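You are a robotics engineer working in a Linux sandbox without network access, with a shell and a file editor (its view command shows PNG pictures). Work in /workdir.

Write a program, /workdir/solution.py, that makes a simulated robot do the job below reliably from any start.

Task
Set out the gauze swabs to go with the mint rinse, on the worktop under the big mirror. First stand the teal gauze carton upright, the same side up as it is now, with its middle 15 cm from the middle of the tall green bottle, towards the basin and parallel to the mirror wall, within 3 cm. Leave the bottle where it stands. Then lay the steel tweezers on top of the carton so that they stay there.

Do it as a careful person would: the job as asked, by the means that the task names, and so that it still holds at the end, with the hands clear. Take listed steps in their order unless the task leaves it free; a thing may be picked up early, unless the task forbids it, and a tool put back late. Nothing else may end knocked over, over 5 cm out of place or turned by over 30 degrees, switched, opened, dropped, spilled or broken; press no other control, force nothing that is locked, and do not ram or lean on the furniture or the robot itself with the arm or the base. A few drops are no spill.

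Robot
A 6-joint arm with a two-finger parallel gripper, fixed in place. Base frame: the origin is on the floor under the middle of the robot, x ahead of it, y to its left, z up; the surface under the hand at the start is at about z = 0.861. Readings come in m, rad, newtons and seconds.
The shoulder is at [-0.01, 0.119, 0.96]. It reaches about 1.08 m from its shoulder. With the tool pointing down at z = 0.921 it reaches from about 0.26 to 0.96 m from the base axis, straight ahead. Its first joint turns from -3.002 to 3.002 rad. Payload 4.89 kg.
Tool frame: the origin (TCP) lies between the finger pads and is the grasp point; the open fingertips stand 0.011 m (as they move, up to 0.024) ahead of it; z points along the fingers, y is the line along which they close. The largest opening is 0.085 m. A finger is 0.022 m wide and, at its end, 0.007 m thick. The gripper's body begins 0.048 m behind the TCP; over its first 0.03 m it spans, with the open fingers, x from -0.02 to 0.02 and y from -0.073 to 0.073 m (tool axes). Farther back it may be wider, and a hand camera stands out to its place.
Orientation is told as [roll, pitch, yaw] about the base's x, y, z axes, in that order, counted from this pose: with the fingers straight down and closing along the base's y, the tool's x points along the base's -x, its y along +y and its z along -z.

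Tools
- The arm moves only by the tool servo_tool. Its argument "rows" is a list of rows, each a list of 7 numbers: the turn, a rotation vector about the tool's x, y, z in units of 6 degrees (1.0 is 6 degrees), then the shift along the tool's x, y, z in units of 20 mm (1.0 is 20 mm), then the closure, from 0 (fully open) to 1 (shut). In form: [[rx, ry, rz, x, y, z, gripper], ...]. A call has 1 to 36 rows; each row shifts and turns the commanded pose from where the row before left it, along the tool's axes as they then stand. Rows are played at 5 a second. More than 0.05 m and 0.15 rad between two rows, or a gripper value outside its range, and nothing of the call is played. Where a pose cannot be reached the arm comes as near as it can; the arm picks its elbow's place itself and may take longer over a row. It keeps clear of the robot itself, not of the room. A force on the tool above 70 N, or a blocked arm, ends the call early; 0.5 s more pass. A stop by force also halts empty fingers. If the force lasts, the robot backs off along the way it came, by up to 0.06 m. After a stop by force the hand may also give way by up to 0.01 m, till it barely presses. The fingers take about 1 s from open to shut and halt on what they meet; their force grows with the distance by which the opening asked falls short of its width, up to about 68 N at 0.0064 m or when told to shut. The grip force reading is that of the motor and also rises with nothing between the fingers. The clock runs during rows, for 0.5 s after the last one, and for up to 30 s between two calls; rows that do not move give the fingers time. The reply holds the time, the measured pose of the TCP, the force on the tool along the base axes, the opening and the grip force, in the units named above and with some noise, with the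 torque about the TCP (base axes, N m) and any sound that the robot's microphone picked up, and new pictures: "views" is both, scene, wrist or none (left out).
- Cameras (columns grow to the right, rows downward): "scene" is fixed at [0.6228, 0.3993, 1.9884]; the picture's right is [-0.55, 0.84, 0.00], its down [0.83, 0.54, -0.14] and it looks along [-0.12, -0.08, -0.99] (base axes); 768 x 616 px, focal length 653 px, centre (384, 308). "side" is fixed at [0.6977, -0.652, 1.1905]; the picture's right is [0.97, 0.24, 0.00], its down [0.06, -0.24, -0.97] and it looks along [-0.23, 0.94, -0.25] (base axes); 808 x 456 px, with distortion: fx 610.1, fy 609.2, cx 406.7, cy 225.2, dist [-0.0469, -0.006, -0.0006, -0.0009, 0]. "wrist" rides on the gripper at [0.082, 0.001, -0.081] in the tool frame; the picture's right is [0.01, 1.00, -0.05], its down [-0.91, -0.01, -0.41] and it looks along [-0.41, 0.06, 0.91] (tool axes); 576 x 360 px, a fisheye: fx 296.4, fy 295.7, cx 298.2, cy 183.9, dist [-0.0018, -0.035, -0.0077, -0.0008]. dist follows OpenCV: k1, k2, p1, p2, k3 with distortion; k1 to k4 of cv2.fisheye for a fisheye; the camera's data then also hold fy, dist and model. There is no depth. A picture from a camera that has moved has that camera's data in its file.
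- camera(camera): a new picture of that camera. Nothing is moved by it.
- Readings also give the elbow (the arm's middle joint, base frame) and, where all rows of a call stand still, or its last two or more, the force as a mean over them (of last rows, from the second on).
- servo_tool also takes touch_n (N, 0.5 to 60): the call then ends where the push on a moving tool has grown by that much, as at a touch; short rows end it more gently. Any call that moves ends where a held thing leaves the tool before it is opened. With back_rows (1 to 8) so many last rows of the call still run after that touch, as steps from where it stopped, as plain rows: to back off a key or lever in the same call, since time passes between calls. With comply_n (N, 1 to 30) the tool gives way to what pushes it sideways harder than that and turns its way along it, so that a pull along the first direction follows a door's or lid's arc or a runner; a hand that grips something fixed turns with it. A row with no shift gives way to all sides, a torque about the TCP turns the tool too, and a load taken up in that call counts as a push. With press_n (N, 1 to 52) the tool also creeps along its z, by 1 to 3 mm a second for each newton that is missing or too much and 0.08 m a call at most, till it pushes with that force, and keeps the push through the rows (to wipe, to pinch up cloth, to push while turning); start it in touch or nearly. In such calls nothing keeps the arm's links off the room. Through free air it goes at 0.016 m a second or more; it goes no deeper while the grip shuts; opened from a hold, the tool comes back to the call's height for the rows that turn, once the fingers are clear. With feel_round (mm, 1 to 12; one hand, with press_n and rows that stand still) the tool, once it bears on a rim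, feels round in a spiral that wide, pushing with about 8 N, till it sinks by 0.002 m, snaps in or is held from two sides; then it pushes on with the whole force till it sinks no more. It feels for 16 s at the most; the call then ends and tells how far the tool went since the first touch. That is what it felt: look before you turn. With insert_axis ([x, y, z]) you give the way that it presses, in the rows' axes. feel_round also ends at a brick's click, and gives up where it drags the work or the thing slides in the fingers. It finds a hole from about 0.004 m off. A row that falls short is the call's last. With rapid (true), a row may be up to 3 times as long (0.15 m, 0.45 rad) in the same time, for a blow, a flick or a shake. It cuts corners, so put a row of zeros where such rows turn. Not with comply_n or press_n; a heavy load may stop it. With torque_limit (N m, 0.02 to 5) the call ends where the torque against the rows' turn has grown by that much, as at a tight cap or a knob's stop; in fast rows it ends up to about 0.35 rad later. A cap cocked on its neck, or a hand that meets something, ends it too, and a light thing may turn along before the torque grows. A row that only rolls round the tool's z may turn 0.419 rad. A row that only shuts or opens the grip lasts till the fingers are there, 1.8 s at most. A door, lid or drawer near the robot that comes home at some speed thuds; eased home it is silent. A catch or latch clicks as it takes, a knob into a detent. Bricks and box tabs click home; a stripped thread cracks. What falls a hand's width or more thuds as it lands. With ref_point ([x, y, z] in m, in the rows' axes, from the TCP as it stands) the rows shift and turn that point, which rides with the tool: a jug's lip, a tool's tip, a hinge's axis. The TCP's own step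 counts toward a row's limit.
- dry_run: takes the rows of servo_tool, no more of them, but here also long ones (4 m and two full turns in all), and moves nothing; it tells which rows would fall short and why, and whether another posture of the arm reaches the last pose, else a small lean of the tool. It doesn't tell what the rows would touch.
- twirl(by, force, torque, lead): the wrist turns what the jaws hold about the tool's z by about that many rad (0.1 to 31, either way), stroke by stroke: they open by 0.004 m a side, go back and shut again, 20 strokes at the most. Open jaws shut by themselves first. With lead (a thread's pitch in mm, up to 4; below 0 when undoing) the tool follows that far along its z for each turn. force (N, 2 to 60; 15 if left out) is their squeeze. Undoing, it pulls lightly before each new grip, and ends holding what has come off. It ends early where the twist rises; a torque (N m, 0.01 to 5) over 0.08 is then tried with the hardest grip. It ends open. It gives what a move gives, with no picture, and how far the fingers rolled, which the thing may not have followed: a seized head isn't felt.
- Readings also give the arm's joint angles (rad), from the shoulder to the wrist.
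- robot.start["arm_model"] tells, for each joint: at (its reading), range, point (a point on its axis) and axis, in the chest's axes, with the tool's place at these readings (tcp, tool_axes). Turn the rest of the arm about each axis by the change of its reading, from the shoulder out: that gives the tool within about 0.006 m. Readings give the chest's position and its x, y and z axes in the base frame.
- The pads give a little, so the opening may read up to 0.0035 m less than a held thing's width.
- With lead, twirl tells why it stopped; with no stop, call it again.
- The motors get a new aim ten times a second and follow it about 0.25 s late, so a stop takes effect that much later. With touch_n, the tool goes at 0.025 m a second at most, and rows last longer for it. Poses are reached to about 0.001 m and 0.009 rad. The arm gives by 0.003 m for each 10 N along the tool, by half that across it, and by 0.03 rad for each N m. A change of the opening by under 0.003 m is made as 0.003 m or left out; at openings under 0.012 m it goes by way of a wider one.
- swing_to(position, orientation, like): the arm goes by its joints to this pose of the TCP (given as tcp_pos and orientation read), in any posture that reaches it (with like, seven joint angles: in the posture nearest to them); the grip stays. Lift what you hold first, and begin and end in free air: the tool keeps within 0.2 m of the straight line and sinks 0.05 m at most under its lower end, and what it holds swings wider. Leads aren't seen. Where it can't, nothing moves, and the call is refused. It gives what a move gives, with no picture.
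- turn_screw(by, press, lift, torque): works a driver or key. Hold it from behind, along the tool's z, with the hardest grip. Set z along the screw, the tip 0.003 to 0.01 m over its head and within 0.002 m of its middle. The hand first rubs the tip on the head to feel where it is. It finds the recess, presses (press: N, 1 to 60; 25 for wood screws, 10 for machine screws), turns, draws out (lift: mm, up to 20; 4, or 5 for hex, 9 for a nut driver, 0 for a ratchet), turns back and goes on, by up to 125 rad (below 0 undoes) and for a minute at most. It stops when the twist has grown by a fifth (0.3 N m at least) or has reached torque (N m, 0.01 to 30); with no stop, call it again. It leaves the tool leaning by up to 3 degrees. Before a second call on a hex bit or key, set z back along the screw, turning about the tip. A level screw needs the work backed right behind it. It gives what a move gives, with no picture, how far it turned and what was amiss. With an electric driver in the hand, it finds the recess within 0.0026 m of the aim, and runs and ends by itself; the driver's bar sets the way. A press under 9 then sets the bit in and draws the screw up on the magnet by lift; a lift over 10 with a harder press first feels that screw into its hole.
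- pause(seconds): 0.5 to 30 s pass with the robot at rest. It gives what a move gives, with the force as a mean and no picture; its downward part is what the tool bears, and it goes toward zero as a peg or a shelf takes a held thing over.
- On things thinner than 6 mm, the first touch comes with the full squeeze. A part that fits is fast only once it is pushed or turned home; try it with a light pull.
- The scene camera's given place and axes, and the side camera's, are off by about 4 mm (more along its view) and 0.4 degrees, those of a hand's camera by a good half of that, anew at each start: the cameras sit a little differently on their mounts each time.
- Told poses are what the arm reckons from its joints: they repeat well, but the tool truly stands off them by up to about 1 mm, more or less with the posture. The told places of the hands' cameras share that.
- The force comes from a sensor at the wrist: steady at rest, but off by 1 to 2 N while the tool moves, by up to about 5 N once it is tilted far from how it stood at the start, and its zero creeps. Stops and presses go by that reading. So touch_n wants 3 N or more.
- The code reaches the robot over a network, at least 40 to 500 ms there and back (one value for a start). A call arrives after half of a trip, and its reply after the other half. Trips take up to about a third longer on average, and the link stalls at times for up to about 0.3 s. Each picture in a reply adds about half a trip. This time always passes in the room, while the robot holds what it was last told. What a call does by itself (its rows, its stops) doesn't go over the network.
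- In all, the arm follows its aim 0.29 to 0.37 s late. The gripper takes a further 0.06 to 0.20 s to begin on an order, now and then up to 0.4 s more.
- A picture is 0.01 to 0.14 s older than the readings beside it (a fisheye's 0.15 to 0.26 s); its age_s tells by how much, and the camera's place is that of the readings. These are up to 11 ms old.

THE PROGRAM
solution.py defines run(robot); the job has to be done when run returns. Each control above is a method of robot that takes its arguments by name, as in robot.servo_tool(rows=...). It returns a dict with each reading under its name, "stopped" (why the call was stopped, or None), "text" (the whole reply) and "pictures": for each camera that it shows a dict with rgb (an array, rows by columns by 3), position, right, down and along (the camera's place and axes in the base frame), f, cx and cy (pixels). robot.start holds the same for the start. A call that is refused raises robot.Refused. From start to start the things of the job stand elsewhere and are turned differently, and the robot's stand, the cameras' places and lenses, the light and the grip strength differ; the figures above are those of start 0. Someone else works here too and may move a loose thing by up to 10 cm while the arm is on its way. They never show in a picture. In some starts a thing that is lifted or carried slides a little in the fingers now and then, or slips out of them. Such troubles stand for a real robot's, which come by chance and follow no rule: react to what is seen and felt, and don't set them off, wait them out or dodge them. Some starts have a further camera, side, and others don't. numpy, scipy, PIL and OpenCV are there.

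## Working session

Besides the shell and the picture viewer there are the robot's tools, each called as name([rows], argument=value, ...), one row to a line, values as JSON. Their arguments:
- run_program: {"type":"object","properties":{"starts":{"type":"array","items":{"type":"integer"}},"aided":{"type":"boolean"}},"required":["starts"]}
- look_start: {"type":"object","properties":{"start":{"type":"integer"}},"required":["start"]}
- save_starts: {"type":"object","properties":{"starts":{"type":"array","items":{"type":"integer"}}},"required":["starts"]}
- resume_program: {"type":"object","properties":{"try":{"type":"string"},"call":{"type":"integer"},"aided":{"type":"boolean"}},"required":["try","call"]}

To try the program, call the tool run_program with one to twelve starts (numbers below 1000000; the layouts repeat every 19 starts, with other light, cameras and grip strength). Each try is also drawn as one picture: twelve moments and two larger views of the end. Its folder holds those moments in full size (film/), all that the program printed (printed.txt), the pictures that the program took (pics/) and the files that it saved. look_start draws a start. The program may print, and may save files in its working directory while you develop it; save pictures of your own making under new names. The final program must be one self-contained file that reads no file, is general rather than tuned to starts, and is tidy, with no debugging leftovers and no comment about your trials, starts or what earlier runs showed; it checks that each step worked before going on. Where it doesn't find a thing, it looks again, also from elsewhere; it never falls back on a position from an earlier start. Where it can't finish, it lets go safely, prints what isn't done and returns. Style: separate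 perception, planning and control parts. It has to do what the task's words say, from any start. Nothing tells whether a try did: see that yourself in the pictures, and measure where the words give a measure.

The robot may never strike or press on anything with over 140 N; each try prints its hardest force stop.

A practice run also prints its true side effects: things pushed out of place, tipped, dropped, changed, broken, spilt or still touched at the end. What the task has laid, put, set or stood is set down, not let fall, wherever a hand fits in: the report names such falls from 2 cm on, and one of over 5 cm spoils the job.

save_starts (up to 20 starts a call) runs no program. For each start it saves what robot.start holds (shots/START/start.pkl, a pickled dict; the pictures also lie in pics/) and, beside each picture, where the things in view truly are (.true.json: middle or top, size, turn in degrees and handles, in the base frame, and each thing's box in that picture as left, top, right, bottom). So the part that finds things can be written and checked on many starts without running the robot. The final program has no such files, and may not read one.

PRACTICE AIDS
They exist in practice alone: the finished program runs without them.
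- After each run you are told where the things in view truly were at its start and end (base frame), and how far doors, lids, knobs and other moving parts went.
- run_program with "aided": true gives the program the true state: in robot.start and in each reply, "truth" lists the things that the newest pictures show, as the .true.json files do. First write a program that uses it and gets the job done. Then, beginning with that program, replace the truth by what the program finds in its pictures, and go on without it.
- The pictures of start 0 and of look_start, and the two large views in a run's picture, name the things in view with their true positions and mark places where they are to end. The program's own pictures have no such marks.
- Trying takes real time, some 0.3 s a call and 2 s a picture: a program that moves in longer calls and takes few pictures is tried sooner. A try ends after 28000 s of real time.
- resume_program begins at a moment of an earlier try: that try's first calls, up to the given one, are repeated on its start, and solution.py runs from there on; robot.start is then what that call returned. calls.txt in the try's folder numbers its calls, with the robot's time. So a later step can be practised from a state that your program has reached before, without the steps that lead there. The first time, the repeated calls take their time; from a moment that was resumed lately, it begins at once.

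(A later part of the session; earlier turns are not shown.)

```bash
cd /workdir && cat src/c_planning.py src/d_control.py
```

```text
# --------------------------------------------------------------------------
# Planning
#
# A pose is [x, y, z, yaw, pitch]: the TCP, the direction in which the hand
# faces (away from its camera), and its lean about the closing line.
# --------------------------------------------------------------------------

TRAVEL_HEIGHT = 0.25        # of the TCP over the worktop: the fingers pass over the bottle
CARRY_LIFT = 0.022          # loads travel low, so that they have no height to fall from
COMFORTABLE_GAP = 0.03
LEAST_GAP = 0.003
CARTON_GRIP_DEPTH = 0.02    # of the TCP under the carton's top
TWEEZERS_OPENING = 0.042


def tool_axes(poses):
    return Rotation.from_euler("ZY", np.asarray(poses)[..., 3:]).as_matrix() @ TOOL_DOWN


def with_height(pose, z):
    return np.array([pose[0], pose[1], z, pose[3], pose[4]])


def pose_distance(a, b):
    """The way between poses, with turns counted as the way that the hand's rim goes."""
    return np.linalg.norm((b - a) * (1, 1, 1, 0.1, 0.2), axis=-1)


def poses_between(a, b, spacing=0.01):
    return np.linspace(a, b, int(pose_distance(a, b) / spacing) + 2)


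@dataclass(frozen=True)
class Grip:
    """A thing together with a pose of the hand that holds it."""
    thing: Box
    pose: np.ndarray

    def pose_for(self, target):
        """The hand's pose that puts the thing at the target."""
        turn = target.yaw - self.thing.yaw
        offset = about_z(turn) @ (self.pose[:3] - at_height(self.thing.xy, self.thing.foot))
        return np.array([*(at_height(target.xy, target.foot) + offset), self.pose[3] + turn, self.pose[4]])

    def thing_at(self, pose):
        """Where the thing is when the hand has this pose."""
        turn = pose[3] - self.pose[3]
        foot = pose[:3] + about_z(turn) @ (at_height(self.thing.xy, self.thing.foot) - self.pose[:3])
        return Box(foot[:2], foot[2], self.thing.yaw + turn, self.thing.size)

    def balls(self):
        """Points on the thing's outline, as balls without girth in the tool's frame."""
        outline = self.thing.points(list(itertools.product(np.linspace(-0.5, 0.5, 5), (-0.5, 0.5), (0,)))
                                    + [(-0.5, 0, 0), (0.5, 0, 0)])
        return at_height((outline - self.pose[:3]) @ tool_axes(self.pose), 0.0)


class Body:
    """The hand, the wrist and the forearm's end as balls, and what the arm can reach."""

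    def __init__(self, start):
        model = start["arm_model"]
        chest = np.array(start["chest position"])
        base, shoulder, _, elbow, forearm_end, wrist_corner, flange = np.array(model["point"]) + chest
        across, down = np.array(model["axis"][1]), np.array(model["axis"][6])
        tcp = np.array(model["tcp"]) + chest
        wrist = flange + down * ((wrist_corner - flange) @ down)
        self.shoulder = np.array([base[0], base[1], shoulder[2]])
        self.hand_length = distance(wrist, tcp)
        self.wrist_offset = (wrist - base) @ across
        self.wrist_links = distance(wrist, wrist_corner), distance(wrist_corner, forearm_end)
        self.arm_length = sum(np.linalg.norm(np.cross(b - a, across))
                              for a, b in ((shoulder, elbow), (elbow, forearm_end)))
        self.roll_limit = min(np.abs(model["range"][6])) - 0.2
        axes = Rotation.from_euler("xyz", start["orientation"]).as_matrix() @ TOOL_DOWN
        self.camera = (np.array(start["pictures"]["wrist"]["position"]) - start["tcp_pos"]) @ axes

    def hand_balls(self, opening):
        """Rows of x, y, z and radius in the tool's frame."""
        tip, pad = fingertip_reach(opening), opening / 2
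        finger = [(0.007, pad + 0.004, tip - 0.005, 0.005), (0.005, pad + 0.007, tip - 0.022, 0.007),
                  (0.008, pad + 0.008, tip - 0.045, 0.012), (0.007, pad + 0.019, tip - 0.060, 0.013),
                  (0.007, 0.052 + pad / 5, -0.080, 0.013), (0.0, 0.025, -0.072, 0.024)]
        balls = [(x * a, y * b, z, r) for x, y, z, r in finger for a in (-1, 1) for b in (-1, 1)]
        balls += [(0, 0, z, 0.042) for z in np.linspace(-0.105, -self.hand_length - 0.02, 6)]
        balls += [(-0.044, y, z, 0.017) for y in (-0.012, 0.012) for z in (-0.085, -0.1)]
        balls += [(*(self.camera + (0.003, 0, -0.007)), 0.024), (0.055, 0, -0.105, 0.014)]
        return np.array(balls)

    def wrist(self, poses):
        """The arm's azimuth, its cross axis, the wrist's middle, its corner and the forearm's end."""
        down = tool_axes(poses)[:, :, 2]
        middle = poses[:, :3] - self.hand_length * down
        out = middle[:, :2] - self.shoulder[:2]
        azimuth = np.arctan2(out[:, 1], out[:, 0]) - np.arcsin(
            np.clip(self.wrist_offset / np.linalg.norm(out, axis=1), -1, 1))
        across = at_height(heading(azimuth + np.pi / 2).T, 0.0)
        back = np.cross(across, down)
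        corner = middle + self.wrist_links[0] * back / np.linalg.norm(back, axis=1, keepdims=True)
        return azimuth, across, middle, corner, corner - self.wrist_links[1] * across

    def gaps(self, poses, balls, obstacles):
        """For each pose, the least distance to the obstacles; negative if it is out of reach."""
        poses = np.atleast_2d(poses)
        azimuth, across, middle, corner, end = self.wrist(poses)
        arm = [middle + (corner - middle) * share for share in (0.5, 1.15)]
        arm += [corner + (end - corner) * share for share in (-0.15, 0.5, 1.15)]
        arm += [end - np.cross(across, UP) * length for length in (0.06, 0.12)]
        hand = poses[:, None, :3] + np.einsum("nij,kj->nki", tool_axes(poses), balls[:, :3])
        centres = np.concatenate([hand, np.stack(arm, axis=1)], axis=1)
        radii = np.append(balls[:, 3], np.full(len(arm), 0.048))
        gaps = np.min([(obstacle.gap(centres) - radii).min(axis=1) for obstacle in obstacles], axis=0)
        reachable = ((np.linalg.norm(end - self.shoulder, axis=1) < self.arm_length - 0.01)
                     & (np.linalg.norm((middle - self.shoulder)[:, :2], axis=1) > 0.21)
                     & (np.abs(azimuth - poses[:, 3]) < self.roll_limit))
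        return np.where(reachable, gaps, -1.0)


class Planner:
    def __init__(self, body, room):
        self.body, self.room = body, room
        self.travel_height = room.height + TRAVEL_HEIGHT

    def viewpoint(self, xy):
        """A pose within reach and clear of the cabinet from which the camera looks down on a place."""
        xy = self.room.place(np.clip(self.room.wall_gap(xy), 0.12, WORKTOP_DEPTH - 0.05), xy @ self.room.along)
        out = xy - self.body.shoulder[:2]
        xy = self.body.shoulder[:2] + out * min(1.0, self.body.arm_length / np.linalg.norm(out))
        return np.array([*xy, self.travel_height, self.room.yaw, 0.0])

    def tightness(self, poses, balls, obstacles):
        """The cost of coming straight down to each pose; infinite where something is in the way."""
        poses = np.array(poses)
        columns = np.repeat(poses[None], 8, axis=0)
        columns[..., 2] += np.linspace(0, 1, 8)[:, None] ** 2 * (self.travel_height - poses[:, 2])
        gaps = self.body.gaps(columns.reshape(-1, 5), balls, [self.room, *obstacles]).reshape(8, -1).min(axis=0)
        return np.where(gaps < LEAST_GAP, np.inf, 6 * np.maximum(1 - gaps / COMFORTABLE_GAP, 0) ** 2)

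    def grips(self, thing, height, opening, shifts, pitches, obstacles):
        """The free grips across the thing's width as (cost, grip), best first."""
        options = []
        for turns, shift, pitch in itertools.product((-1, 0, 1), shifts, np.radians(pitches)):
            yaw = self.room.yaw + wrap(thing.yaw - self.room.yaw, np.pi) + turns * np.pi
            pose = np.array([*(thing.xy + shift * heading(yaw)), thing.foot + height, yaw, pitch])
            cost = 0.3 * abs(yaw - self.room.yaw) + 40 * abs(shift) + 1.5 * abs(pitch) + 6 * pitch ** 2
            options.append((cost, Grip(thing, pose)))
        tight = self.tightness([grip.pose for _, grip in options], self.body.hand_balls(opening), obstacles)
        return sorted(((cost + extra, grip) for (cost, grip), extra in zip(options, tight) if extra < np.inf),
                      key=lambda option: option[0])

    def carton_grips(self, carton, obstacles):
        return self.grips(carton, carton.size[2] - CARTON_GRIP_DEPTH, FULL_OPENING,
                          (0, -0.012, 0.012, -0.024, 0.024), (0, -8, 8, -16, 16, -24, 24), obstacles)

    def tweezers_grips(self, tweezers, obstacles):
        return self.grips(tweezers, fingertip_reach(0) + 0.002, TWEEZERS_OPENING,
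                          (0, -0.012, 0.012, -0.024, 0.024, -0.036, 0.036), (0, -7, 7, -14, 14, -21, 21), obstacles)

    def carton_targets(self, carton, goal):
        """Where the carton may stand, as (cost, place): best on the goal and square to the wall."""
        shifts = [np.zeros(2)] + [size * heading(self.room.yaw + k * np.pi / 4)
                                  for size in (0.007, 0.014) for k in range(8)]
        return [(120 * np.linalg.norm(shift) + 2 * abs(np.sin(turn)),
                 Box(goal + shift, self.room.height, self.room.yaw + turn, carton.size))
                for shift in shifts for turn in np.arange(4) * np.pi / 2
                if self.room.edge_gap(goal + shift) > 0.02]

    def tweezers_targets(self, carton):
        """Where the tweezers may lie on the carton: best in the middle and along its length."""
        return [(50 * abs(shift) + 2 * abs(np.sin(turn)),
                 Box(carton.xy + shift * heading(carton.yaw), carton.top, carton.yaw + turn, TWEEZERS_SIZE))
                for shift in (0, -0.01, 0.01, -0.018, 0.018) for turn in np.arange(24) * np.pi / 12]

    def parking_targets(self, tweezers, keep_clear):
        """Free places for the tweezers to wait, well away from the given ones."""
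        spots = [tweezers.xy + size * heading(k * np.pi / 6) for size in (0.1, 0.17, 0.24) for k in range(12)]
        return [(5 * distance(xy, tweezers.xy), Box(xy, self.room.height, self.room.yaw + turn, TWEEZERS_SIZE))
                for xy in spots for turn in (0, np.pi)
                if min(self.room.wall_gap(xy), self.room.edge_gap(xy)) > 0.11
                and all(distance(xy, place) > 0.17 for place in keep_clear)]

    def best_target(self, grip, targets, opening, obstacles):
        """The best free target for a gripped thing as (cost, place), or None."""
        options = []
        for cost, target in targets:
            turn = wrap(target.yaw - grip.thing.yaw)
            options.append((cost + 0.2 * abs(turn), replace(target, yaw=grip.thing.yaw + turn)))
        if not options:
            return None
        poses = np.array([grip.pose_for(target) for _, target in options])
        beside = [thing for thing in obstacles if thing.top > options[0][1].foot + 0.001]
        costs = (np.array([cost for cost, _ in options]) + 0.3 * np.abs(poses[:, 3] - self.room.yaw)
                 + self.tightness(poses, self.body.hand_balls(opening), obstacles)
                 + 0.5 * self.tightness(poses, grip.balls(), beside))
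        return (costs.min(), options[costs.argmin()][1]) if costs.min() < np.inf else None

    def best_grip(self, grips, targets, opening, obstacles):
        """The grip that does best for picking up and setting down together, or None."""
        best, least = None, np.inf
        for cost, grip in grips:
            if cost >= least:
                break
            target = self.best_target(grip, targets, opening, obstacles)
            if target and cost + target[0] < least:
                best, least = grip, cost + target[0]
        return best

    def path(self, start, end, opening, obstacles, grip=None):
        """Poses that lead to the end round the obstacles; a load stays low and over the worktop."""
        balls, levels = self.body.hand_balls(opening), {start[2], end[2]}
        if grip:
            balls = np.vstack([balls, grip.balls()])
            levels.add(self.travel_height)
        low = min(levels)

        def toll(poses):
            gaps = self.body.gaps(poses, balls, [self.room, *obstacles])
            price = 1 + (0.04 / np.maximum(gaps, LEAST_GAP)) ** 3 + 1e7 * np.maximum(LEAST_GAP - gaps, 0)
            if grip:
                price += 150 * (poses[:, 2] - low) + 400 * np.maximum(0.08 - self.room.edge_gap(poses[:, :2]), 0)
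            return price

        route = [start, end]
        if toll(poses_between(start, end)).max() > 2:
            route = straighten([start, *self.lattice_route(start, end, levels, toll), end], toll)
        gaps = self.body.gaps(np.vstack([poses_between(a, b) for a, b in zip(route, route[1:])]),
                              balls, [self.room, *obstacles])
        if gaps.min() < min(LEAST_GAP, gaps[0] - 0.002, gaps[-1] - 0.002):
            raise Trouble("there is no free way for the hand")
        return route[1:]

    def lattice_route(self, start, end, levels, toll):
        """The cheapest route on a lattice of places, heights and stages of the hand's turn."""
        ends = start[:2] @ self.room.along, end[:2] @ self.room.along
        stages = int(np.abs(end - start)[3:].max() / 0.4 + 1.9)
        gap, along, z, stage = np.meshgrid(
            np.arange(0.04, WORKTOP_DEPTH, 0.02), np.arange(min(ends) - 0.14, max(ends) + 0.15, 0.02),
            np.unique(np.round(list(levels), 2)), np.linspace(0, 1, stages), indexing="ij")
        nodes = np.column_stack([self.room.place(gap.ravel(), along.ravel()), z.ravel(),
                                 start[3:] + stage.reshape(-1, 1) * (end - start)[3:]])
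        prices, index = toll(nodes), np.arange(len(nodes)).reshape(gap.shape)
        a = np.concatenate([np.delete(index, -1, axis).ravel() for axis in range(4)])
        b = np.concatenate([np.delete(index, 0, axis).ravel() for axis in range(4)])
        graph = sparse.csr_matrix((pose_distance(nodes[a], nodes[b]) * (prices[a] + prices[b]), (a, b)),
                                  shape=(len(nodes),) * 2)
        _, onward = dijkstra(graph, directed=False, indices=pose_distance(nodes, end).argmin(),
                             return_predecessors=True)
        route = [pose_distance(nodes, start).argmin()]
        while onward[route[-1]] >= 0:
            route.append(onward[route[-1]])
        return nodes[route]


def straighten(route, toll):
    """Replace stretches of a route by straight lines wherever that costs no more."""
    def cost(a, b):
        return toll(poses_between(a, b, 0.005)).mean() * pose_distance(a, b)

    spent = np.cumsum([0] + [cost(a, b) for a, b in zip(route, route[1:])])
    kept = [0]
    while kept[-1] < len(route) - 1:
        i = kept[-1]
        kept.append(next((j for j in range(len(route) - 1, i + 1, -1)
                          if cost(route[i], route[j]) <= spent[j] - spent[i]), i + 1))
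    return [route[i] for i in kept]


# --------------------------------------------------------------------------
# Control
# --------------------------------------------------------------------------

ROW_SHIFT, ROW_TURN, ROWS_PER_CALL = 0.02, np.radians(6), 36
TRAVEL_STEP, CARRY_STEP, GUARDED_STEP, TOUCH_STEP = 0.04, 0.02, 0.005, 0.0015
GUARD_FORCE, TOUCH_FORCE = 6.0, 3.5
CARTON_FORCE = 5.0


class Arm:
    """Moves the tool through poses and keeps the latest readings."""

    def __init__(self, robot):
        self.robot = robot
        self.reading = robot.start
        self.asked_opening = FULL_OPENING
        self.yaw = self.reading["orientation"][2]

    @property
    def position(self):
        return np.array(self.reading["tcp_pos"], float)

    @property
    def axes(self):
        return Rotation.from_euler("xyz", self.reading["orientation"]).as_matrix() @ TOOL_DOWN

    @property
    def pose(self):
        return np.array([*self.position, self.yaw, self.reading["orientation"][1]])

    @property
    def opening(self):
        return self.reading["gripper_width"]

    @property
    def grip_force(self):
        return self.reading["gripper_force"]

    def play(self, rows, **options):
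        closure = np.clip(1 - self.asked_opening / FULL_OPENING, 0, 1)
        try:
            self.reading = self.robot.servo_tool(
                rows=[[float(x) for x in (*row, closure)] for row in rows], **options)
        except self.robot.Refused as refusal:
            raise Trouble(f"a move was refused: {refusal}") from refusal
        joints = self.reading["joint angles"]
        wound = joints[0] - joints[-1]
        self.yaw = wound + wrap(self.reading["orientation"][2] - wound)
        return self.reading["stopped"]

    def rows_to(self, pose, step, eased=False):
        """Rows along the straight line to a pose, none much longer than step."""
        start, peak = self.pose, 1.5 if eased else 1.0
        count = int(peak * max(distance(pose[:3], start[:3]) / step, distance(pose[3:], start[3:]) / 0.12)) + 1
        shares = np.arange(1, count + 1) / count
        rows, position, axes = [], self.position, self.axes
        for share in shares ** 2 * (3 - 2 * shares) if eased else shares:
            aim = start + share * (pose - start)
            turn = Rotation.from_matrix(axes.T @ tool_axes(aim)).as_rotvec()
            rows.append([*(turn / ROW_TURN), *((aim[:3] - position) @ axes / ROW_SHIFT)])
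            position, axes = aim[:3], tool_axes(aim)
        return rows

    def follow(self, rows, **options):
        for first in range(0, len(rows), ROWS_PER_CALL):
            if self.play(rows[first:first + ROWS_PER_CALL], **options):
                break
        return self.reading["stopped"]

    def move(self, pose, step=TRAVEL_STEP):
        stopped = self.follow(self.rows_to(pose, step, eased=True))
        if stopped or pose_distance(self.pose, pose) > 0.012:
            raise Trouble(f"a move fell short: {stopped or 'out of reach'}")

    def feel_to(self, pose, step, force):
        """Go slowly towards a pose; tell whether the hand met something on the way."""
        return bool(self.follow(self.rows_to(pose, step), touch_n=force))

    def touch_down(self, pose, slack):
        """Sink till the hand or its load bears on something; tell whether it did within slack of the pose."""
        near = with_height(pose, pose[2] + slack)
        if self.position[2] > near[2] + 0.002:
            self.feel_to(near, GUARDED_STEP, TOUCH_FORCE)
        deepest, last = with_height(pose, pose[2] - slack), np.inf
        for _ in range(6):
            if not self.feel_to(deepest, TOUCH_STEP, TOUCH_FORCE):
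                return False
            # The sensor's noise can fake a touch; a true one comes again at the same height.
            if self.position[2] > last - 0.001:
                return True
            last = self.position[2]
            self.follow(self.rows_to(with_height(self.pose, last + 0.002), GUARDED_STEP))
        return False

    def set_opening(self, opening):
        self.asked_opening = float(np.clip(opening, 0, FULL_OPENING))
        self.play(np.zeros((2, 6)))

    def squeeze(self, width, force):
        """Close in small steps on a soft thing of about this width; tell whether it is held."""
        self.set_opening(width + 0.003)
        while self.asked_opening > width - 0.012:
            self.set_opening(self.asked_opening - 0.0031)
            if self.grip_force >= force:
                return True
        return False

    def look(self):
        """A picture from the wrist, taken once the hand has come to rest."""
        self.play(np.zeros((1, 6)), views="wrist")
        return View(self.reading["pictures"]["wrist"], self.position, self.axes, self.opening)
```

```bash
cd /workdir && cat src/e_job.py dev/tail.py dev/build.sh dev/common.py
```

```text
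# --------------------------------------------------------------------------
# The job
# --------------------------------------------------------------------------

SWEEPS = ([(0.48, y) for y in (-0.15, 0.15, 0.45)], [(0.54, y) for y in (0.3, 0.0, -0.3)])
SWEEP_HEIGHT = NOMINAL_HEIGHT + 0.33
MOVED = 0.015               # a thing seen this far from where it was has been moved
MOST_ROUNDS = 14


class Job:
    def __init__(self, robot):
        self.arm = Arm(robot)
        self.body = Body(robot.start)
        self.room = self.basin = self.planner = self.towards_basin = None
        self.things = {}        # where each thing was last seen
        self.in_view = set()    # the things that the latest picture shows
        self.view = None
        self.grip = None        # what the hand holds
        self.bare_top = None    # the carton's top, seen with nothing on it
        self.tweezers_carried = False
        self.undone = ["standing the carton beside the bottle", "laying the tweezers on the carton"]

    def run(self):
        try:
            self.survey()
            for _ in range(MOST_ROUNDS):
                try:
                    if self.next_step():
                        print("Done: the carton stands beside the bottle and the tweezers lie on it.")
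                        return
                except Trouble as trouble:
                    print(f"Looking again, because {trouble}.")
                    self.withdraw()
        except Trouble as trouble:
            print(f"Giving up, because {trouble}.")
        print("Not done: " + "; ".join(self.undone) + ".")

    def next_step(self):
        """See how things stand and do what comes next; tell whether the job is complete."""
        carton = self.locate("carton")
        on_top = self.check_top(carton)
        if "bottle" not in self.in_view:
            self.locate("bottle")
        miss = distance(carton.xy, self.goal)
        if miss > GOAL_TOLERANCE * (0.8 if on_top else 0.65):
            if on_top or self.tweezers_in_the_way():
                self.transfer("tweezers", self.parking_targets)
            else:
                self.transfer("carton", lambda: self.planner.carton_targets(carton, self.goal))
            return False
        print(f"The carton stands {miss * 1000:.0f} mm from its goal.")
        self.undone = self.undone[-1:]
        if not on_top:
            self.locate("tweezers")
            self.transfer("tweezers", lambda: self.planner.tweezers_targets(self.things["carton"]))
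        return on_top

    # Keeping track of the things.

    @property
    def goal(self):
        return self.things["bottle"].xy + GOAL_DISTANCE * self.towards_basin

    def others(self, name):
        return [thing for key, thing in self.things.items() if key != name]

    def survey(self):
        """Look along the worktop to find the wall, the basin, the worktop's height and the things."""
        self.arm.move(with_height(self.arm.pose, SWEEP_HEIGHT))
        views = []
        for sweep in SWEEPS:
            for xy in min(sweep, sweep[::-1], key=lambda stops: distance(stops[0], self.arm.position[:2])):
                self.arm.move(np.array([*xy, SWEEP_HEIGHT, 0.0, 0.0]))
                views.append(self.arm.look())
            self.room = find_room(views, NOMINAL_HEIGHT)
            basins = [find_basin(view, self.room) for view in views if self.room]
            self.basin = max(filter(None, basins), key=lambda basin: basin.size[0] * basin.size[1], default=None)
            if self.basin:
                break
        else:
            raise Trouble("the mirror wall and the basin were not both found")

        sightings = {"bottle": [], "carton": []}
        for view in views:
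            self.take_in(view, sightings)
            for name in self.in_view:
                sightings[name].append((view.eye, self.things[name].xy))
        height = worktop_height(sightings.values(), NOMINAL_HEIGHT)
        self.room = find_room(views, height) or replace(self.room, height=height)
        self.planner = Planner(self.body, self.room)
        for view in views:
            self.take_in(view)
        bottle = self.things.get("bottle") or self.locate("bottle")
        self.towards_basin = self.room.along * np.sign((self.basin.xy - bottle.xy) @ self.room.along)

    def take_in(self, view, names=("bottle", "carton", "tweezers")):
        finders = {
            "bottle": lambda: find_bottle(view, self.room),
            "carton": lambda: find_carton(view, self.room, self.things.get("bottle")),
            "tweezers": lambda: find_tweezers(view, self.room, [self.basin, *self.others("tweezers")])}
        self.view, self.in_view = view, set()
        for name in names:
            thing = finders[name]()
            if thing:
                self.things[name] = thing
                self.in_view.add(name)

    def locate(self, name):
        """Look down on a thing where it was last seen, then from around there, then along the worktop."""
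        room, spots = self.room, []
        if name in self.things:
            spots = [self.things[name].xy + ahead * room.inward + aside * room.along
                     for ahead, aside in ((0, 0), (0.03, -0.12), (0.03, 0.12), (-0.1, 0))]
        spots += [room.place(0.15, along) for along in (-0.3, -0.05, 0.2, 0.45)]
        spots += [room.place(0.38, along) for along in (0.6, 0.35, 0.1, -0.15)]
        for spot in spots:
            self.travel(self.planner.viewpoint(spot))
            self.take_in(self.arm.look())
            if name in self.in_view:
                return self.things[name]
        raise Trouble(f"the {name} could not be seen from anywhere")

    def check_top(self, carton):
        """Tell whether the latest picture shows the tweezers lying on the carton."""
        if not self.tweezers_carried:
            self.bare_top = picture_of_top(self.view, carton)
            return False
        tweezers = find_tweezers_on_top(self.view, carton, self.bare_top)
        if tweezers:
            self.things["tweezers"] = tweezers
        return tweezers is not None

    def tweezers_in_the_way(self):
        """Tell whether the carton, at its goal, would stand on the tweezers or shut them in."""
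        tweezers = self.things.get("tweezers") or self.locate("tweezers")
        placed = Box(self.goal, self.room.height, self.room.yaw, self.things["carton"].size)
        spine = tweezers.points([(share, 0, 0.5) for share in np.linspace(-0.5, 0.5, 11)])
        gap = placed.gap(spine).min()
        return gap < 0.018 or (gap < 0.08 and not self.planner.tweezers_grips(tweezers, [placed, self.things["bottle"]]))

    def parking_targets(self):
        return self.planner.parking_targets(
            self.things["tweezers"], [self.goal] + [thing.xy for thing in self.others("tweezers")])

    # Moving the things.

    def travel(self, pose):
        """Take the empty hand to a pose at the travel height."""
        if pose_distance(self.arm.pose, pose) > 0.004:
            for waypoint in self.planner.path(self.arm.pose, pose, self.arm.opening, []):
                self.arm.move(waypoint)

    def transfer(self, name, targets):
        """Pick a thing up and set it down; targets() tells where it may go as things then stand."""
        opening = FULL_OPENING if name == "carton" else TWEEZERS_OPENING
        grip = self.approach(name, targets, opening)
        if name == "carton":
            self.take_carton(grip)
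        else:
            self.take_tweezers(grip)
        target = self.carry(name, targets, opening)
        self.things[name] = target
        if not self.arm.touch_down(self.grip.pose_for(target), 0.007):
            raise Trouble(f"the {name} met nothing to rest on")
        self.let_go()

    def approach(self, name, targets, opening):
        """Bring the open hand just over a thing, looking again on the way down; return the grip to take."""
        def choose():
            grips = self.planner.carton_grips if name == "carton" else self.planner.tweezers_grips
            choice = self.planner.best_grip(grips(self.things[name], self.others(name)), targets(),
                                            opening, self.others(name))
            if choice is None:
                raise Trouble(f"the hand has no room to move the {name}")
            return choice

        def confirm():
            before = dict(self.things)
            self.take_in(self.arm.look())
            if name not in self.in_view:
                raise Trouble(f"the hand no longer finds the {name} under it")
            thing = self.things[name]
            turn = wrap(thing.yaw - grip.thing.yaw, np.pi)
            if (distance(thing.xy, grip.thing.xy) > MOVED or abs(turn) > 0.2
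                    or distance(self.things["bottle"].xy, before["bottle"].xy) > MOVED):
                raise Trouble("things are no longer where they were")
            thing = replace(thing, yaw=grip.thing.yaw + turn)
            return Grip(thing, grip.pose_for(thing))

        grip = choose()
        self.arm.set_opening(opening)
        self.travel(with_height(grip.pose, self.planner.travel_height))
        grip = confirm()
        self.arm.move(with_height(grip.pose, grip.pose[2] + 0.06))
        grip = confirm()
        self.arm.move(with_height(grip.pose, grip.pose[2] + 0.045))
        return grip

    def take_carton(self, grip):
        if self.arm.feel_to(grip.pose, GUARDED_STEP, GUARD_FORCE):
            raise Trouble("the fingers met something on their way down round the carton")
        if not self.arm.squeeze(grip.thing.size[1], CARTON_FORCE):
            raise Trouble("the fingers did not close on the carton")
        self.grip = Grip(grip.thing, self.arm.pose)

    def take_tweezers(self, grip):
        if not self.arm.touch_down(grip.pose, 0.015):
            raise Trouble("the fingers did not find the surface under the tweezers")
        self.arm.move(with_height(self.arm.pose, self.arm.position[2] + 0.003))
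        self.arm.set_opening(TWEEZERS_SIZE[1] + 0.004)
        self.arm.set_opening(0.006)
        if not 0.009 < self.arm.opening < TWEEZERS_SIZE[1] + 0.004:
            raise Trouble("the fingers did not close on the tweezers")
        self.grip = Grip(grip.thing, self.arm.pose)
        self.tweezers_carried = True

    def carry(self, name, targets, opening):
        """Carry the held thing over its target in short legs, looking after each; return that target."""
        held_opening = self.arm.opening
        self.arm.move(with_height(self.arm.pose, self.arm.position[2] + CARRY_LIFT), CARRY_STEP / 2)
        for _ in range(20):
            self.things[name] = self.grip.thing_at(self.arm.pose)
            self.take_in(self.arm.look(), [key for key in ("bottle", "carton", "tweezers") if key != name])
            if abs(self.arm.opening - held_opening) > 0.004 or self.arm.grip_force < 1.0:
                raise Trouble(f"the {name} slipped from the fingers")
            grip = Grip(self.things[name], self.arm.pose)
            choice = self.planner.best_target(grip, targets(), opening, self.others(name))
            if choice is None:
                raise Trouble(f"there is no room to set the {name} down")
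            target = choice[1]
            over = grip.pose_for(replace(target, foot=target.foot + CARRY_LIFT))
            if pose_distance(self.arm.pose, over) < 0.012:
                self.arm.move(over, CARRY_STEP / 2)
                return target
            waypoint = self.planner.path(self.arm.pose, over, self.arm.opening, self.others(name), grip)[0]
            legs = np.ceil(pose_distance(self.arm.pose, waypoint) / 0.18)
            self.arm.move(self.arm.pose + (waypoint - self.arm.pose) / legs, CARRY_STEP)
        raise Trouble(f"the {name} did not get to the target")

    def let_go(self):
        self.grip = None
        self.arm.set_opening(self.arm.opening + 0.028)
        self.arm.move(with_height(self.arm.pose, self.planner.travel_height), CARRY_STEP * 1.5)

    def withdraw(self):
        """Set down whatever is still held, where it is, and lift the hand clear."""
        if self.grip and self.arm.grip_force > 1.0:
            self.arm.touch_down(with_height(self.arm.pose, self.grip.pose[2]), 0.007)
        self.let_go()


def run(robot):
    Job(robot).run()


# ---- development wrapper ----
import pickle, time, traceback
def run(robot):
    np.set_printoptions(precision=3, suppress=True, linewidth=200)
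    L=[]; T={}
    def up(d):
        tr=d.get('truth') or []
        for t in (tr['things'] if isinstance(tr,dict) else tr): T[t['name']]=dict(t,at=d.get('time'))
    up(robot.start)
    play=Arm.play
    def p2(self,rows,**o):
        r=play(self,rows,**o); d=self.reading; up(d)
        print(f"  t{d['time']} n{len(rows)} {o or ''} {self.pose} F{d['ft_force']} ask{self.asked_opening:.4f} w{self.opening} g{self.grip_force}",(r or '')[:110],[l for l in d['text'].split('\n') if 'sound' in l or 'heard' in l] or '')
        if 'views' in o: L.append((d['pictures']['wrist'],{k:v for k,v in d.items() if k!='pictures'},dict(T)))
        return r
    Arm.play=p2
    ti=Job.take_in
    def t2(self,view,*a):
        ti(self,view,*a); s=f'LOOK {len(L)-1}'
        for n,k in (('bottle','mint rinse bottle'),('carton','gauze box'),('tweezers','tweezers')):
            if n in self.in_view: s+=f" | {n} {self.things[n].xy} {np.degrees(getattr(self.things[n],'yaw',0)):.0f}"
            else: s+=f' | {n} -'
            if k in T and T[k]['at']==self.arm.reading['time']: s+=f" (true {T[k]['centre']} {T[k]['yaw']} {T[k]['tilt']})"
        print(s)
    Job.take_in=t2
    job=Job(robot)
    try: job.run()
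    finally:
        print(job.room,job.towards_basin); pickle.dump(L,open('data.pkl','wb'))
cd /workdir; cat src/[a-z]_*.py > solution.py; [ "$1" = dev ] && cat dev/tail.py >> solution.py; python3 -c "import solution"
import sys,os,glob,pickle,time,types; sys.path.insert(0,'dev')
import numpy as np, cv2
from mont import mont
src=''.join(open(f).read() for f in sorted(glob.glob('src/[a-z]_*.py')))
open('dev/built.py','w').write(src)
import built as S
from scipy.spatial.transform import Rotation as Rot
def view(c,r): return S.View(c,np.array(r['tcp_pos']),Rot.from_euler('xyz',r['orientation']).as_matrix()@S.TOOL_DOWN,r['gripper_width'])
def true_room(T):
    w=T['mirror worktop']; y=np.radians(w['yaw']); return S.Room(w['top'][2],y,np.array(w['top'][:2])@S.heading(y)+0.262)
def shots():
    import json
    for i in sorted(os.listdir('shots'),key=int):
        d=pickle.load(open(f'shots/{i}/start.pkl','rb')); T={}
        for f in glob.glob(f'shots/{i}/pics/*.true.json'):
            for t in json.load(open(f))['things']: T[t['name']]=t
        yield i,d['pictures']['wrist'],d,T
def runs(pat='runs/004*'):
    for f in sorted(glob.glob(pat+'/data.pkl')): yield f.split('/')[1],pickle.load(open(f,'rb'))
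```

```bash
cd /workdir && ls runs runs/005_start6 && cat runs/005_start13/printed.txt | cut -c1-260
```

```text
runs:
003_start0
004_start100
004_start101
004_start102
004_start107
004_start108
004_start109
004_start111
004_start96
004_start97
004_start99
005_start13
005_start2
005_start4
005_start6

runs/005_start6:
calls.txt
data.pkl
film
film.png
pics
printed.txt
solution.py
  t1.2 n2  [ 0.485  0.008  1.191  0.    -0.002] F[-0.2, -0.1, -0.1] ask0.0850 w0.0851 g0.0  
  t3.3 n6  [ 0.479 -0.15   1.191  0.     0.   ] F[-0.1, 0.4, 0.0] ask0.0850 w0.0851 g0.0  
  t4.4 n1 {'views': 'wrist'} [ 0.479 -0.15   1.191  0.     0.   ] F[-0.1, 0.4, -0.1] ask0.0850 w0.0851 g0.1  
  t7.9 n12  [0.48  0.15  1.191 0.    0.   ] F[-0.4, -0.8, -0.2] ask0.0850 w0.0851 g0.0  
  t9.0 n1 {'views': 'wrist'} [0.48  0.15  1.191 0.    0.   ] F[-0.5, -0.7, -0.3] ask0.0850 w0.0851 g0.0  
  t12.5 n12  [0.48  0.451 1.191 0.    0.   ] F[-0.3, -0.6, 0.2] ask0.0850 w0.0851 g0.0  
  t13.6 n1 {'views': 'wrist'} [0.48  0.451 1.191 0.    0.   ] F[-0.2, -0.6, -0.2] ask0.0850 w0.0851 g0.0  
LOOK 2 | bottle - | carton [0.754 0.464] 4 (true [0.753, 0.463, 0.894] 5.0 0) | tweezers - (true [0.874, -0.139, 0.868] 46.0 0)
LOOK 2 | bottle [0.693 0.101] 0 | carton [0.753 0.462] 4 (true [0.753, 0.463, 0.894] 5.0 0) | tweezers - (true [0.874, -0.139, 0.868] 46.0 0)
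LOOK 2 | bottle [0.695 0.098] 0 | carton [0.754 0.462] 7 (true [0.753, 0.463, 0.894] 5.0 0) | tweezers - (true [0.874, -0.139, 0.868] 46.0 0)
LOOK 2 | bottle - | carton [0.753 0.461] 4 (true [0.753, 0.463, 0.894] 5.0 0) | tweezers [ 0.869 -0.15 ] -138 (true [0.874, -0.139, 0.868] 46.0 0)
LOOK 2 | bottle [0.692 0.101] 0 | carton [0.752 0.461] 4 (true [0.753, 0.463, 0.894] 5.0 0) | tweezers - (true [0.874, -0.139, 0.868] 46.0 0)
LOOK 2 | bottle [0.693 0.1  ] 0 | carton [0.752 0.462] 7 (true [0.753, 0.463, 0.894] 5.0 0) | tweezers - (true [0.874, -0.139, 0.868] 46.0 0)
  t25.9 n10  [0.729 0.452 1.109 0.084 0.002] F[-0.6, 0.2, 0.3] ask0.0850 w0.0851 g0.0  
  t27.0 n1  [0.74  0.454 1.113 0.084 0.   ] F[-0.3, 0.2, -0.2] ask0.0850 w0.0851 g0.0  
  t28.1 n1 {'views': 'wrist'} [0.739 0.453 1.113 0.084 0.002] F[-0.3, 0.1, 0.1] ask0.0850 w0.0851 g0.0  
LOOK 3 | bottle [0.691 0.1  ] 0 (true [0.692, 0.105, 0.959] 5.0 0) | carton [0.752 0.461] 5 (true [0.753, 0.463, 0.894] 5.0 0) | tweezers - (true [0.874, -0.139, 0.868] 46.0 0)
  t30.5 n2  [0.739 0.453 1.113 0.084 0.002] F[-0.5, 0.3, -0.1] ask0.0850 w0.0851 g0.0  
  t32.0 n1  [0.73  0.453 1.11  0.084 0.003] F[0.3, 0.3, 0.3] ask0.0850 w0.0851 g0.0  
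  t33.5 n2  [ 0.752  0.461  1.113  0.084 -0.143] F[-0.5, 0.2, -0.3] ask0.0850 w0.0851 g0.1  
  t34.6 n1 {'views': 'wrist'} [ 0.752  0.461  1.113  0.084 -0.145] F[-1.0, 0.4, 0.2] ask0.0850 w0.0851 g0.0  
LOOK 4 | bottle [0.691 0.1  ] 0 (true [0.692, 0.105, 0.959] 5.0 0) | carton [0.752 0.461] 4 (true [0.753, 0.463, 0.894] 5.0 0) | tweezers - (true [0.874, -0.139, 0.868] 46.0 0)
  t37.7 n6  [ 0.752  0.46   0.963  0.077 -0.14 ] F[-0.1, 0.4, 0.4] ask0.0850 w0.0851 g0.1  
  t38.8 n1 {'views': 'wrist'} [ 0.752  0.461  0.963  0.079 -0.14 ] F[-0.1, 0.3, 0.4] ask0.0850 w0.0851 g0.1  
LOOK 5 | bottle - (true [0.692, 0.105, 0.959] 5.0 0) | carton [0.752 0.461] 5 (true [0.753, 0.463, 0.894] 5.0 0) | tweezers - (true [0.874, -0.139, 0.868] 46.0 0)
  t40.6 n1  [ 0.752  0.462  0.948  0.079 -0.14 ] F[-0.3, 0.1, 0.6] ask0.0850 w0.0851 g0.0  
  t43.5 n10 {'touch_n': 6.0} [ 0.752  0.462  0.903  0.079 -0.14 ] F[-0.1, -0.2, 0.7] ask0.0850 w0.0851 g0.0  
  t45.2 n2  [ 0.752  0.462  0.903  0.079 -0.14 ] F[-0.2, -0.4, 0.8] ask0.0637 w0.0644 g0.0  
  t46.5 n2  [ 0.752  0.462  0.903  0.079 -0.14 ] F[-0.1, -0.4, 0.5] ask0.0606 w0.0612 g0.1  
  t47.8 n2  [ 0.752  0.462  0.903  0.079 -0.14 ] F[-0.9, -0.2, 1.9] ask0.0575 w0.0592 g10.2  
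  t49.5 n4  [ 0.753  0.461  0.924  0.079 -0.14 ] F[-0.7, 0.6, -0.8] ask0.0575 w0.0592 g10.4  
  t50.6 n1 {'views': 'wrist'} [ 0.753  0.461  0.924  0.079 -0.14 ] F[-0.7, 0.3, -0.5] ask0.0575 w0.0592 g9.4  
LOOK 6 | bottle - (true [0.692, 0.105, 0.959] 5.0 0) | carton - (true [0.754, 0.461, 0.894] 4.0 0) | tweezers - (true [0.874, -0.139, 0.868] 46.0 0)
  t52.1 n1  [ 0.75   0.458  0.924  0.078 -0.145] F[1.3, 3.9, 6.4] ask0.0575 w0.0592 g11.2  
  t53.2 n1 {'views': 'wrist'} [ 0.75   0.458  0.924  0.078 -0.145] F[1.6, 3.4, 6.8] ask0.0575 w0.0592 g11.3  
LOOK 7 | bottle - (true [0.692, 0.105, 0.959] 5.0 0) | carton - (true [0.751, 0.458, 0.894] 4.0 0) | tweezers - (true [0.874, -0.139, 0.868] 46.0 0)
  t54.7 n1  [ 0.75   0.458  0.924  0.078 -0.147] F[2.3, 4.6, 13.6] ask0.0575 w0.0592 g11.9  
  t55.8 n1 {'views': 'wrist'} [ 0.75   0.458  0.924  0.078 -0.147] F[2.1, 4.4, 13.4] ask0.0575 w0.0592 g12.0  
LOOK 8 | bottle - (true [0.692, 0.105, 0.959] 5.0 0) | carton - (true [0.751, 0.458, 0.894] 5.0 0) | tweezers - (true [0.874, -0.139, 0.868] 46.0 0)
  t57.3 n1  [ 0.75   0.458  0.924  0.077 -0.148] F[1.9, 6.8, 19.4] ask0.0575 w0.0592 g13.8  
  t58.4 n1 {'views': 'wrist'} [ 0.75   0.458  0.924  0.077 -0.15 ] F[1.6, 6.7, 19.5] ask0.0575 w0.0592 g13.2  
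LOOK 9 | bottle - (true [0.692, 0.105, 0.959] 5.0 0) | carton - (true [0.751, 0.458, 0.894] 5.0 0) | tweezers - (true [0.874, -0.139, 0.868] 46.0 0)
  t59.9 n1  [ 0.749  0.457  0.92   0.079 -0.15 ] F[1.1, 5.3, 19.2] ask0.0575 w0.0592 g13.3  
  t61.0 n1 {'views': 'wrist'} [ 0.749  0.457  0.919  0.08  -0.15 ] F[1.5, 5.1, 18.9] ask0.0575 w0.0592 g13.2  
LOOK 10 | bottle - (true [0.692, 0.105, 0.959] 5.0 0) | carton - (true [0.75, 0.457, 0.894] 5.0 0) | tweezers - (true [0.874, -0.139, 0.868] 46.0 0)
  t64.4 n11  [ 0.679  0.339  0.919  0.08  -0.152] F[4.6, 8.1, 14.0] ask0.0575 w0.0592 g12.2  
  t65.5 n1 {'views': 'wrist'} [ 0.679  0.338  0.919  0.08  -0.152] F[4.7, 7.4, 13.8] ask0.0575 w0.0592 g12.2  
LOOK 11 | bottle - (true [0.692, 0.105, 0.959] 5.0 0) | carton - (true [0.681, 0.338, 0.894] 5.0 0) | tweezers - (true [0.874, -0.139, 0.868] 46.0 0)
  t69.3 n11  [ 0.608  0.217  0.918  0.08  -0.147] F[1.9, 5.1, 8.0] ask0.0575 w0.0592 g11.0  
  t70.3 n1 {'views': 'wrist'} [ 0.608  0.217  0.918  0.08  -0.147] F[1.9, 4.8, 7.8] ask0.0575 w0.0592 g11.7  
LOOK 12 | bottle - (true [0.692, 0.105, 0.959] 5.0 0) | carton - (true [0.61, 0.217, 0.894] 5.0 0) | tweezers - (true [0.874, -0.139, 0.868] 46.0 0)
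  t74.1 n11  [ 0.537  0.098  0.918  0.08  -0.141] F[0.9, 2.7, 2.4] ask0.0575 w0.0592 g9.9  
  t75.2 n1 {'views': 'wrist'} [ 0.537  0.097  0.918  0.08  -0.141] F[0.5, 1.8, 3.6] ask0.0575 w0.0592 g10.6  
LOOK 13 | bottle - (true [0.692, 0.105, 0.959] 5.0 0) | carton - (true [0.539, 0.097, 0.894] 5.0 0) | tweezers - (true [0.874, -0.139, 0.868] 46.0 0)
  t79.2 n14  [ 0.63  -0.055  0.919  0.08  -0.139] F[-0.6, 0.4, -0.8] ask0.0575 w0.0592 g9.8  
  t80.3 n1 {'views': 'wrist'} [ 0.63  -0.055  0.919  0.08  -0.139] F[-0.7, 0.5, -0.6] ask0.0575 w0.0592 g9.6  
LOOK 14 | bottle - (true [0.692, 0.105, 0.959] 5.0 0) | carton - (true [0.632, -0.055, 0.895] 5.0 0) | tweezers - (true [0.874, -0.139, 0.868] 46.0 0)
  t83.0 n6  [ 0.703 -0.048  0.925  0.079 -0.133] F[-0.7, 0.0, -0.9] ask0.0575 w0.0592 g9.6  
  t84.1 n1 {'views': 'wrist'} [ 0.703 -0.048  0.925  0.079 -0.134] F[-0.7, 0.3, -0.9] ask0.0575 w0.0592 g10.5  
LOOK 15 | bottle - (true [0.692, 0.105, 0.959] 5.0 0) | carton - (true [0.704, -0.048, 0.9] 5.0 1) | tweezers - (true [0.874, -0.139, 0.868] 46.0 0)
  t86.2 n1  [ 0.703 -0.048  0.926  0.079 -0.134] F[-0.9, 0.4, -1.2] ask0.0575 w0.0592 g9.6  
  t87.8 n4 {'touch_n': 3.5} [ 0.704 -0.048  0.918  0.089 -0.143] F[-0.3, 0.4, 0.5] ask0.0575 w0.0592 g9.5 stopped in row 4: the force on the tool changed by as much as was asked; the commanded pose now lies on the ro 
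  t89.1 n15 {'touch_n': 3.5} [ 0.703 -0.048  0.918  0.089 -0.143] F[-0.3, 0.4, 0.7] ask0.0575 w0.0592 g10.0 stopped in row 3: the force on the tool changed by as much as was asked; the commanded pose now lies on the ro 
  t90.2 n1  [ 0.703 -0.048  0.92   0.089 -0.141] F[0.0, 0.5, -0.4] ask0.0575 w0.0592 g9.4  
  t91.9 n16 {'touch_n': 3.5} [ 0.703 -0.048  0.918  0.089 -0.143] F[-0.2, 0.4, 0.3] ask0.0575 w0.0592 g9.5 stopped in row 5: the force on the tool changed by as much as was asked; the commanded pose now lies on the ro 
  t93.6 n2  [ 0.703 -0.048  0.918  0.089 -0.143] F[-0.2, 0.4, 0.2] ask0.0850 w0.0851 g0.0  
  t96.5 n10  [ 0.703 -0.048  1.112  0.089 -0.143] F[-0.3, 0.5, -0.7] ask0.0850 w0.0851 g0.1  
  t97.8 n2  [ 0.704 -0.049  1.113  0.078 -0.003] F[-0.1, -0.1, -0.6] ask0.0850 w0.0851 g0.0  
  t98.9 n1 {'views': 'wrist'} [ 0.703 -0.049  1.113  0.078 -0.002] F[-0.2, -0.1, -0.4] ask0.0850 w0.0851 g0.0  
LOOK 16 | bottle [0.693 0.105] 0 (true [0.692, 0.105, 0.959] 5.0 0) | carton [ 0.704 -0.05 ] 5 (true [0.705, -0.048, 0.894] 5.0 0) | tweezers [ 0.868 -0.148] -137 (true [0.874, -0.139, 0.868] 46.0 0)
The carton stands 6 mm from its goal.
  t102.0 n6  [ 0.821 -0.151  1.112  0.08   0.002] F[-0.5, -0.1, 0.1] ask0.0850 w0.0851 g0.1  
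  t103.0 n1 {'views': 'wrist'} [ 0.821 -0.151  1.112  0.08   0.   ] F[-0.5, 0.1, 0.1] ask0.0850 w0.0851 g0.0  
LOOK 17 | bottle [0.691 0.106] 0 (true [0.692, 0.105, 0.959] 5.0 0) | carton - (true [0.705, -0.048, 0.894] 5.0 0) | tweezers [ 0.867 -0.144] -135 (true [0.874, -0.139, 0.868] 46.0 0)
  t107.0 n2  [ 0.821 -0.151  1.112  0.08   0.   ] F[-0.7, 0.2, 0.2] ask0.0420 w0.0416 g0.0  
  t109.8 n9  [ 0.859 -0.153  1.113  0.784  0.   ] F[-0.5, -0.1, 0.0] ask0.0420 w0.0416 g0.0  
  t110.9 n1 {'views': 'wrist'} [ 0.859 -0.153  1.113  0.784  0.   ] F[-0.6, 0.0, -0.3] ask0.0420 w0.0416 g0.1  
LOOK 18 | bottle [0.691 0.105] 0 (true [0.692, 0.105, 0.959] 5.0 0) | carton [ 0.705 -0.05 ] 6 (true [0.705, -0.048, 0.894] 5.0 0) | tweezers [ 0.871 -0.143] -135 (true [0.874, -0.139, 0.868] 46.0 0)
  t114.5 n7  [ 0.863 -0.151  0.948  0.784  0.   ] F[-0.6, 0.2, 0.3] ask0.0420 w0.0416 g0.0  
  t115.6 n1 {'views': 'wrist'} [ 0.863 -0.151  0.948  0.784  0.   ] F[-0.6, 0.0, 0.4] ask0.0420 w0.0416 g0.0  
LOOK 19 | bottle - (true [0.692, 0.105, 0.959] 5.0 0) | carton - (true [0.705, -0.048, 0.894] 5.0 0) | tweezers [ 0.868 -0.145] 46 (true [0.874, -0.139, 0.868] 46.0 0)
  t118.0 n1  [ 0.86  -0.154  0.934  0.801  0.   ] F[-0.1, -0.1, 0.5] ask0.0420 w0.0416 g0.1  
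  t120.3 n7 {'touch_n': 3.5} [ 0.86  -0.153  0.904  0.801  0.   ] F[-0.2, 0.3, 0.2] ask0.0420 w0.0416 g0.0  
  t124.1 n21 {'touch_n': 3.5} [ 0.86  -0.154  0.886  0.801  0.   ] F[-0.1, 0.0, 0.6] ask0.0420 w0.0416 g0.0 stopped in row 15: the force on the tool changed by as much as was asked; the commanded pose now lies on the r 
  t125.2 n1  [ 0.859 -0.153  0.888  0.801  0.   ] F[-0.3, 0.1, -0.4] ask0.0420 w0.0416 g0.1  
  t126.8 n10 {'touch_n': 3.5} [ 0.86  -0.153  0.886  0.801  0.   ] F[0.0, 0.1, 0.3] ask0.0420 w0.0416 g0.1 stopped in row 5: the force on the tool changed by as much as was asked; the commanded pose now lies on the ro 
  t127.9 n1  [ 0.859 -0.154  0.889  0.801  0.   ] F[-0.3, 0.0, -0.6] ask0.0420 w0.0416 g0.0  
  t129.6 n2  [ 0.859 -0.154  0.889  0.801  0.   ] F[-0.2, 0.2, -0.6] ask0.0210 w0.0209 g0.0  
  t131.5 n2  [ 0.859 -0.154  0.889  0.801  0.   ] F[-0.3, 0.2, -0.8] ask0.0060 w0.0167 g80.1  
  t133.2 n4  [ 0.859 -0.154  0.911  0.801  0.   ] F[0.2, 0.1, -0.7] ask0.0060 w0.0167 g79.9  
  t134.3 n1 {'views': 'wrist'} [ 0.859 -0.154  0.911  0.801  0.   ] F[0.3, 0.2, -0.8] ask0.0060 w0.0167 g80.2  
LOOK 20 | bottle - (true [0.692, 0.105, 0.959] 5.0 0) | carton - (true [0.705, -0.048, 0.894] 5.0 0) | tweezers - (true [0.874, -0.139, 0.89] 46.0 0)
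  t138.4 n12  [ 0.7   -0.147  0.911  0.108  0.002] F[0.5, -0.3, -0.4] ask0.0060 w0.0167 g79.7  
  t139.5 n1 {'views': 'wrist'} [ 0.7   -0.147  0.911  0.108  0.002] F[0.4, -0.4, -0.5] ask0.0060 w0.0167 g79.7  
LOOK 21 | bottle - (true [0.692, 0.105, 0.959] 5.0 0) | carton - (true [0.705, -0.048, 0.894] 5.0 0) | tweezers - (true [0.721, -0.144, 0.889] 6.0 0)
  t142.4 n6  [ 0.697 -0.106  0.97   0.11   0.002] F[-0.2, -0.5, -0.9] ask0.0060 w0.0167 g79.9  
  t143.5 n1 {'views': 'wrist'} [ 0.697 -0.107  0.97   0.108  0.002] F[-0.3, -0.4, -0.6] ask0.0060 w0.0167 g79.7  
LOOK 22 | bottle - (true [0.692, 0.105, 0.959] 5.0 0) | carton [ 0.704 -0.049] 5 (true [0.705, -0.048, 0.894] 5.0 0) | tweezers - (true [0.718, -0.105, 0.949] 6.0 0)
  t147.0 n5  [ 0.692 -0.05   0.972  0.086  0.001] F[0.1, -0.3, -0.3] ask0.0060 w0.0167 g79.2  
  t148.1 n1 {'views': 'wrist'} [ 0.692 -0.05   0.972  0.086  0.003] F[0.0, -0.5, -0.2] ask0.0060 w0.0167 g79.8  
LOOK 23 | bottle [0.692 0.105] 0 (true [0.692, 0.105, 0.959] 5.0 0) | carton [ 0.704 -0.05 ] 5 (true [0.705, -0.048, 0.894] 5.0 0) | tweezers - (true [0.713, -0.049, 0.951] 5.0 0)
  t150.6 n1  [ 0.692 -0.051  0.972  0.086  0.001] F[-0.3, 0.1, -0.4] ask0.0060 w0.0167 g79.6  
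  t152.3 n4 {'touch_n': 3.5} [ 0.691 -0.051  0.956  0.086  0.002] F[0.3, -0.1, 0.4] ask0.0060 w0.0167 g79.8  
  t154.9 n9 {'touch_n': 3.5} [ 0.691 -0.051  0.949  0.086  0.002] F[-0.4, 0.1, 1.3] ask0.0060 w0.0167 g79.5 stopped in row 9: the force on the tool changed by as much as was asked; the commanded pose now lies on the ro 
  t156.0 n1  [ 0.691 -0.051  0.95   0.086  0.003] F[0.2, 0.1, -0.5] ask0.0060 w0.0167 g80.2  
  t157.5 n5 {'touch_n': 3.5} [ 0.692 -0.051  0.949  0.086  0.003] F[-0.1, 0.2, 0.5] ask0.0060 w0.0167 g80.3 stopped in row 3: the force on the tool changed by as much as was asked; the commanded pose now lies on the ro 
  t159.2 n2  [ 0.692 -0.051  0.949  0.086  0.003] F[0.1, 0.1, 0.1] ask0.0447 w0.0445 g0.0  
  t161.9 n9  [ 0.691 -0.051  1.113  0.086  0.003] F[0.1, -0.1, -0.7] ask0.0447 w0.0445 g0.1  
  t163.0 n1  [ 0.704 -0.051  1.113  0.085  0.002] F[-0.5, -0.3, 0.0] ask0.0447 w0.0445 g0.1  
  t164.2 n1 {'views': 'wrist'} [ 0.704 -0.051  1.113  0.085  0.002] F[-0.5, -0.4, 0.0] ask0.0447 w0.0445 g0.0  
LOOK 24 | bottle [0.692 0.105] 0 (true [0.692, 0.105, 0.959] 5.0 0) | carton [ 0.703 -0.05 ] 5 (true [0.705, -0.048, 0.894] 5.0 0) | tweezers - (true [0.712, -0.05, 0.928] 5.0 0)
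The carton stands 6 mm from its goal.
Done: the carton stands beside the bottle and the tweezers lie on it.
Room(height=0.8626324535931099, yaw=0.08377580409572781, wall=0.9250000000000003) [ 0.084 -0.996]
```

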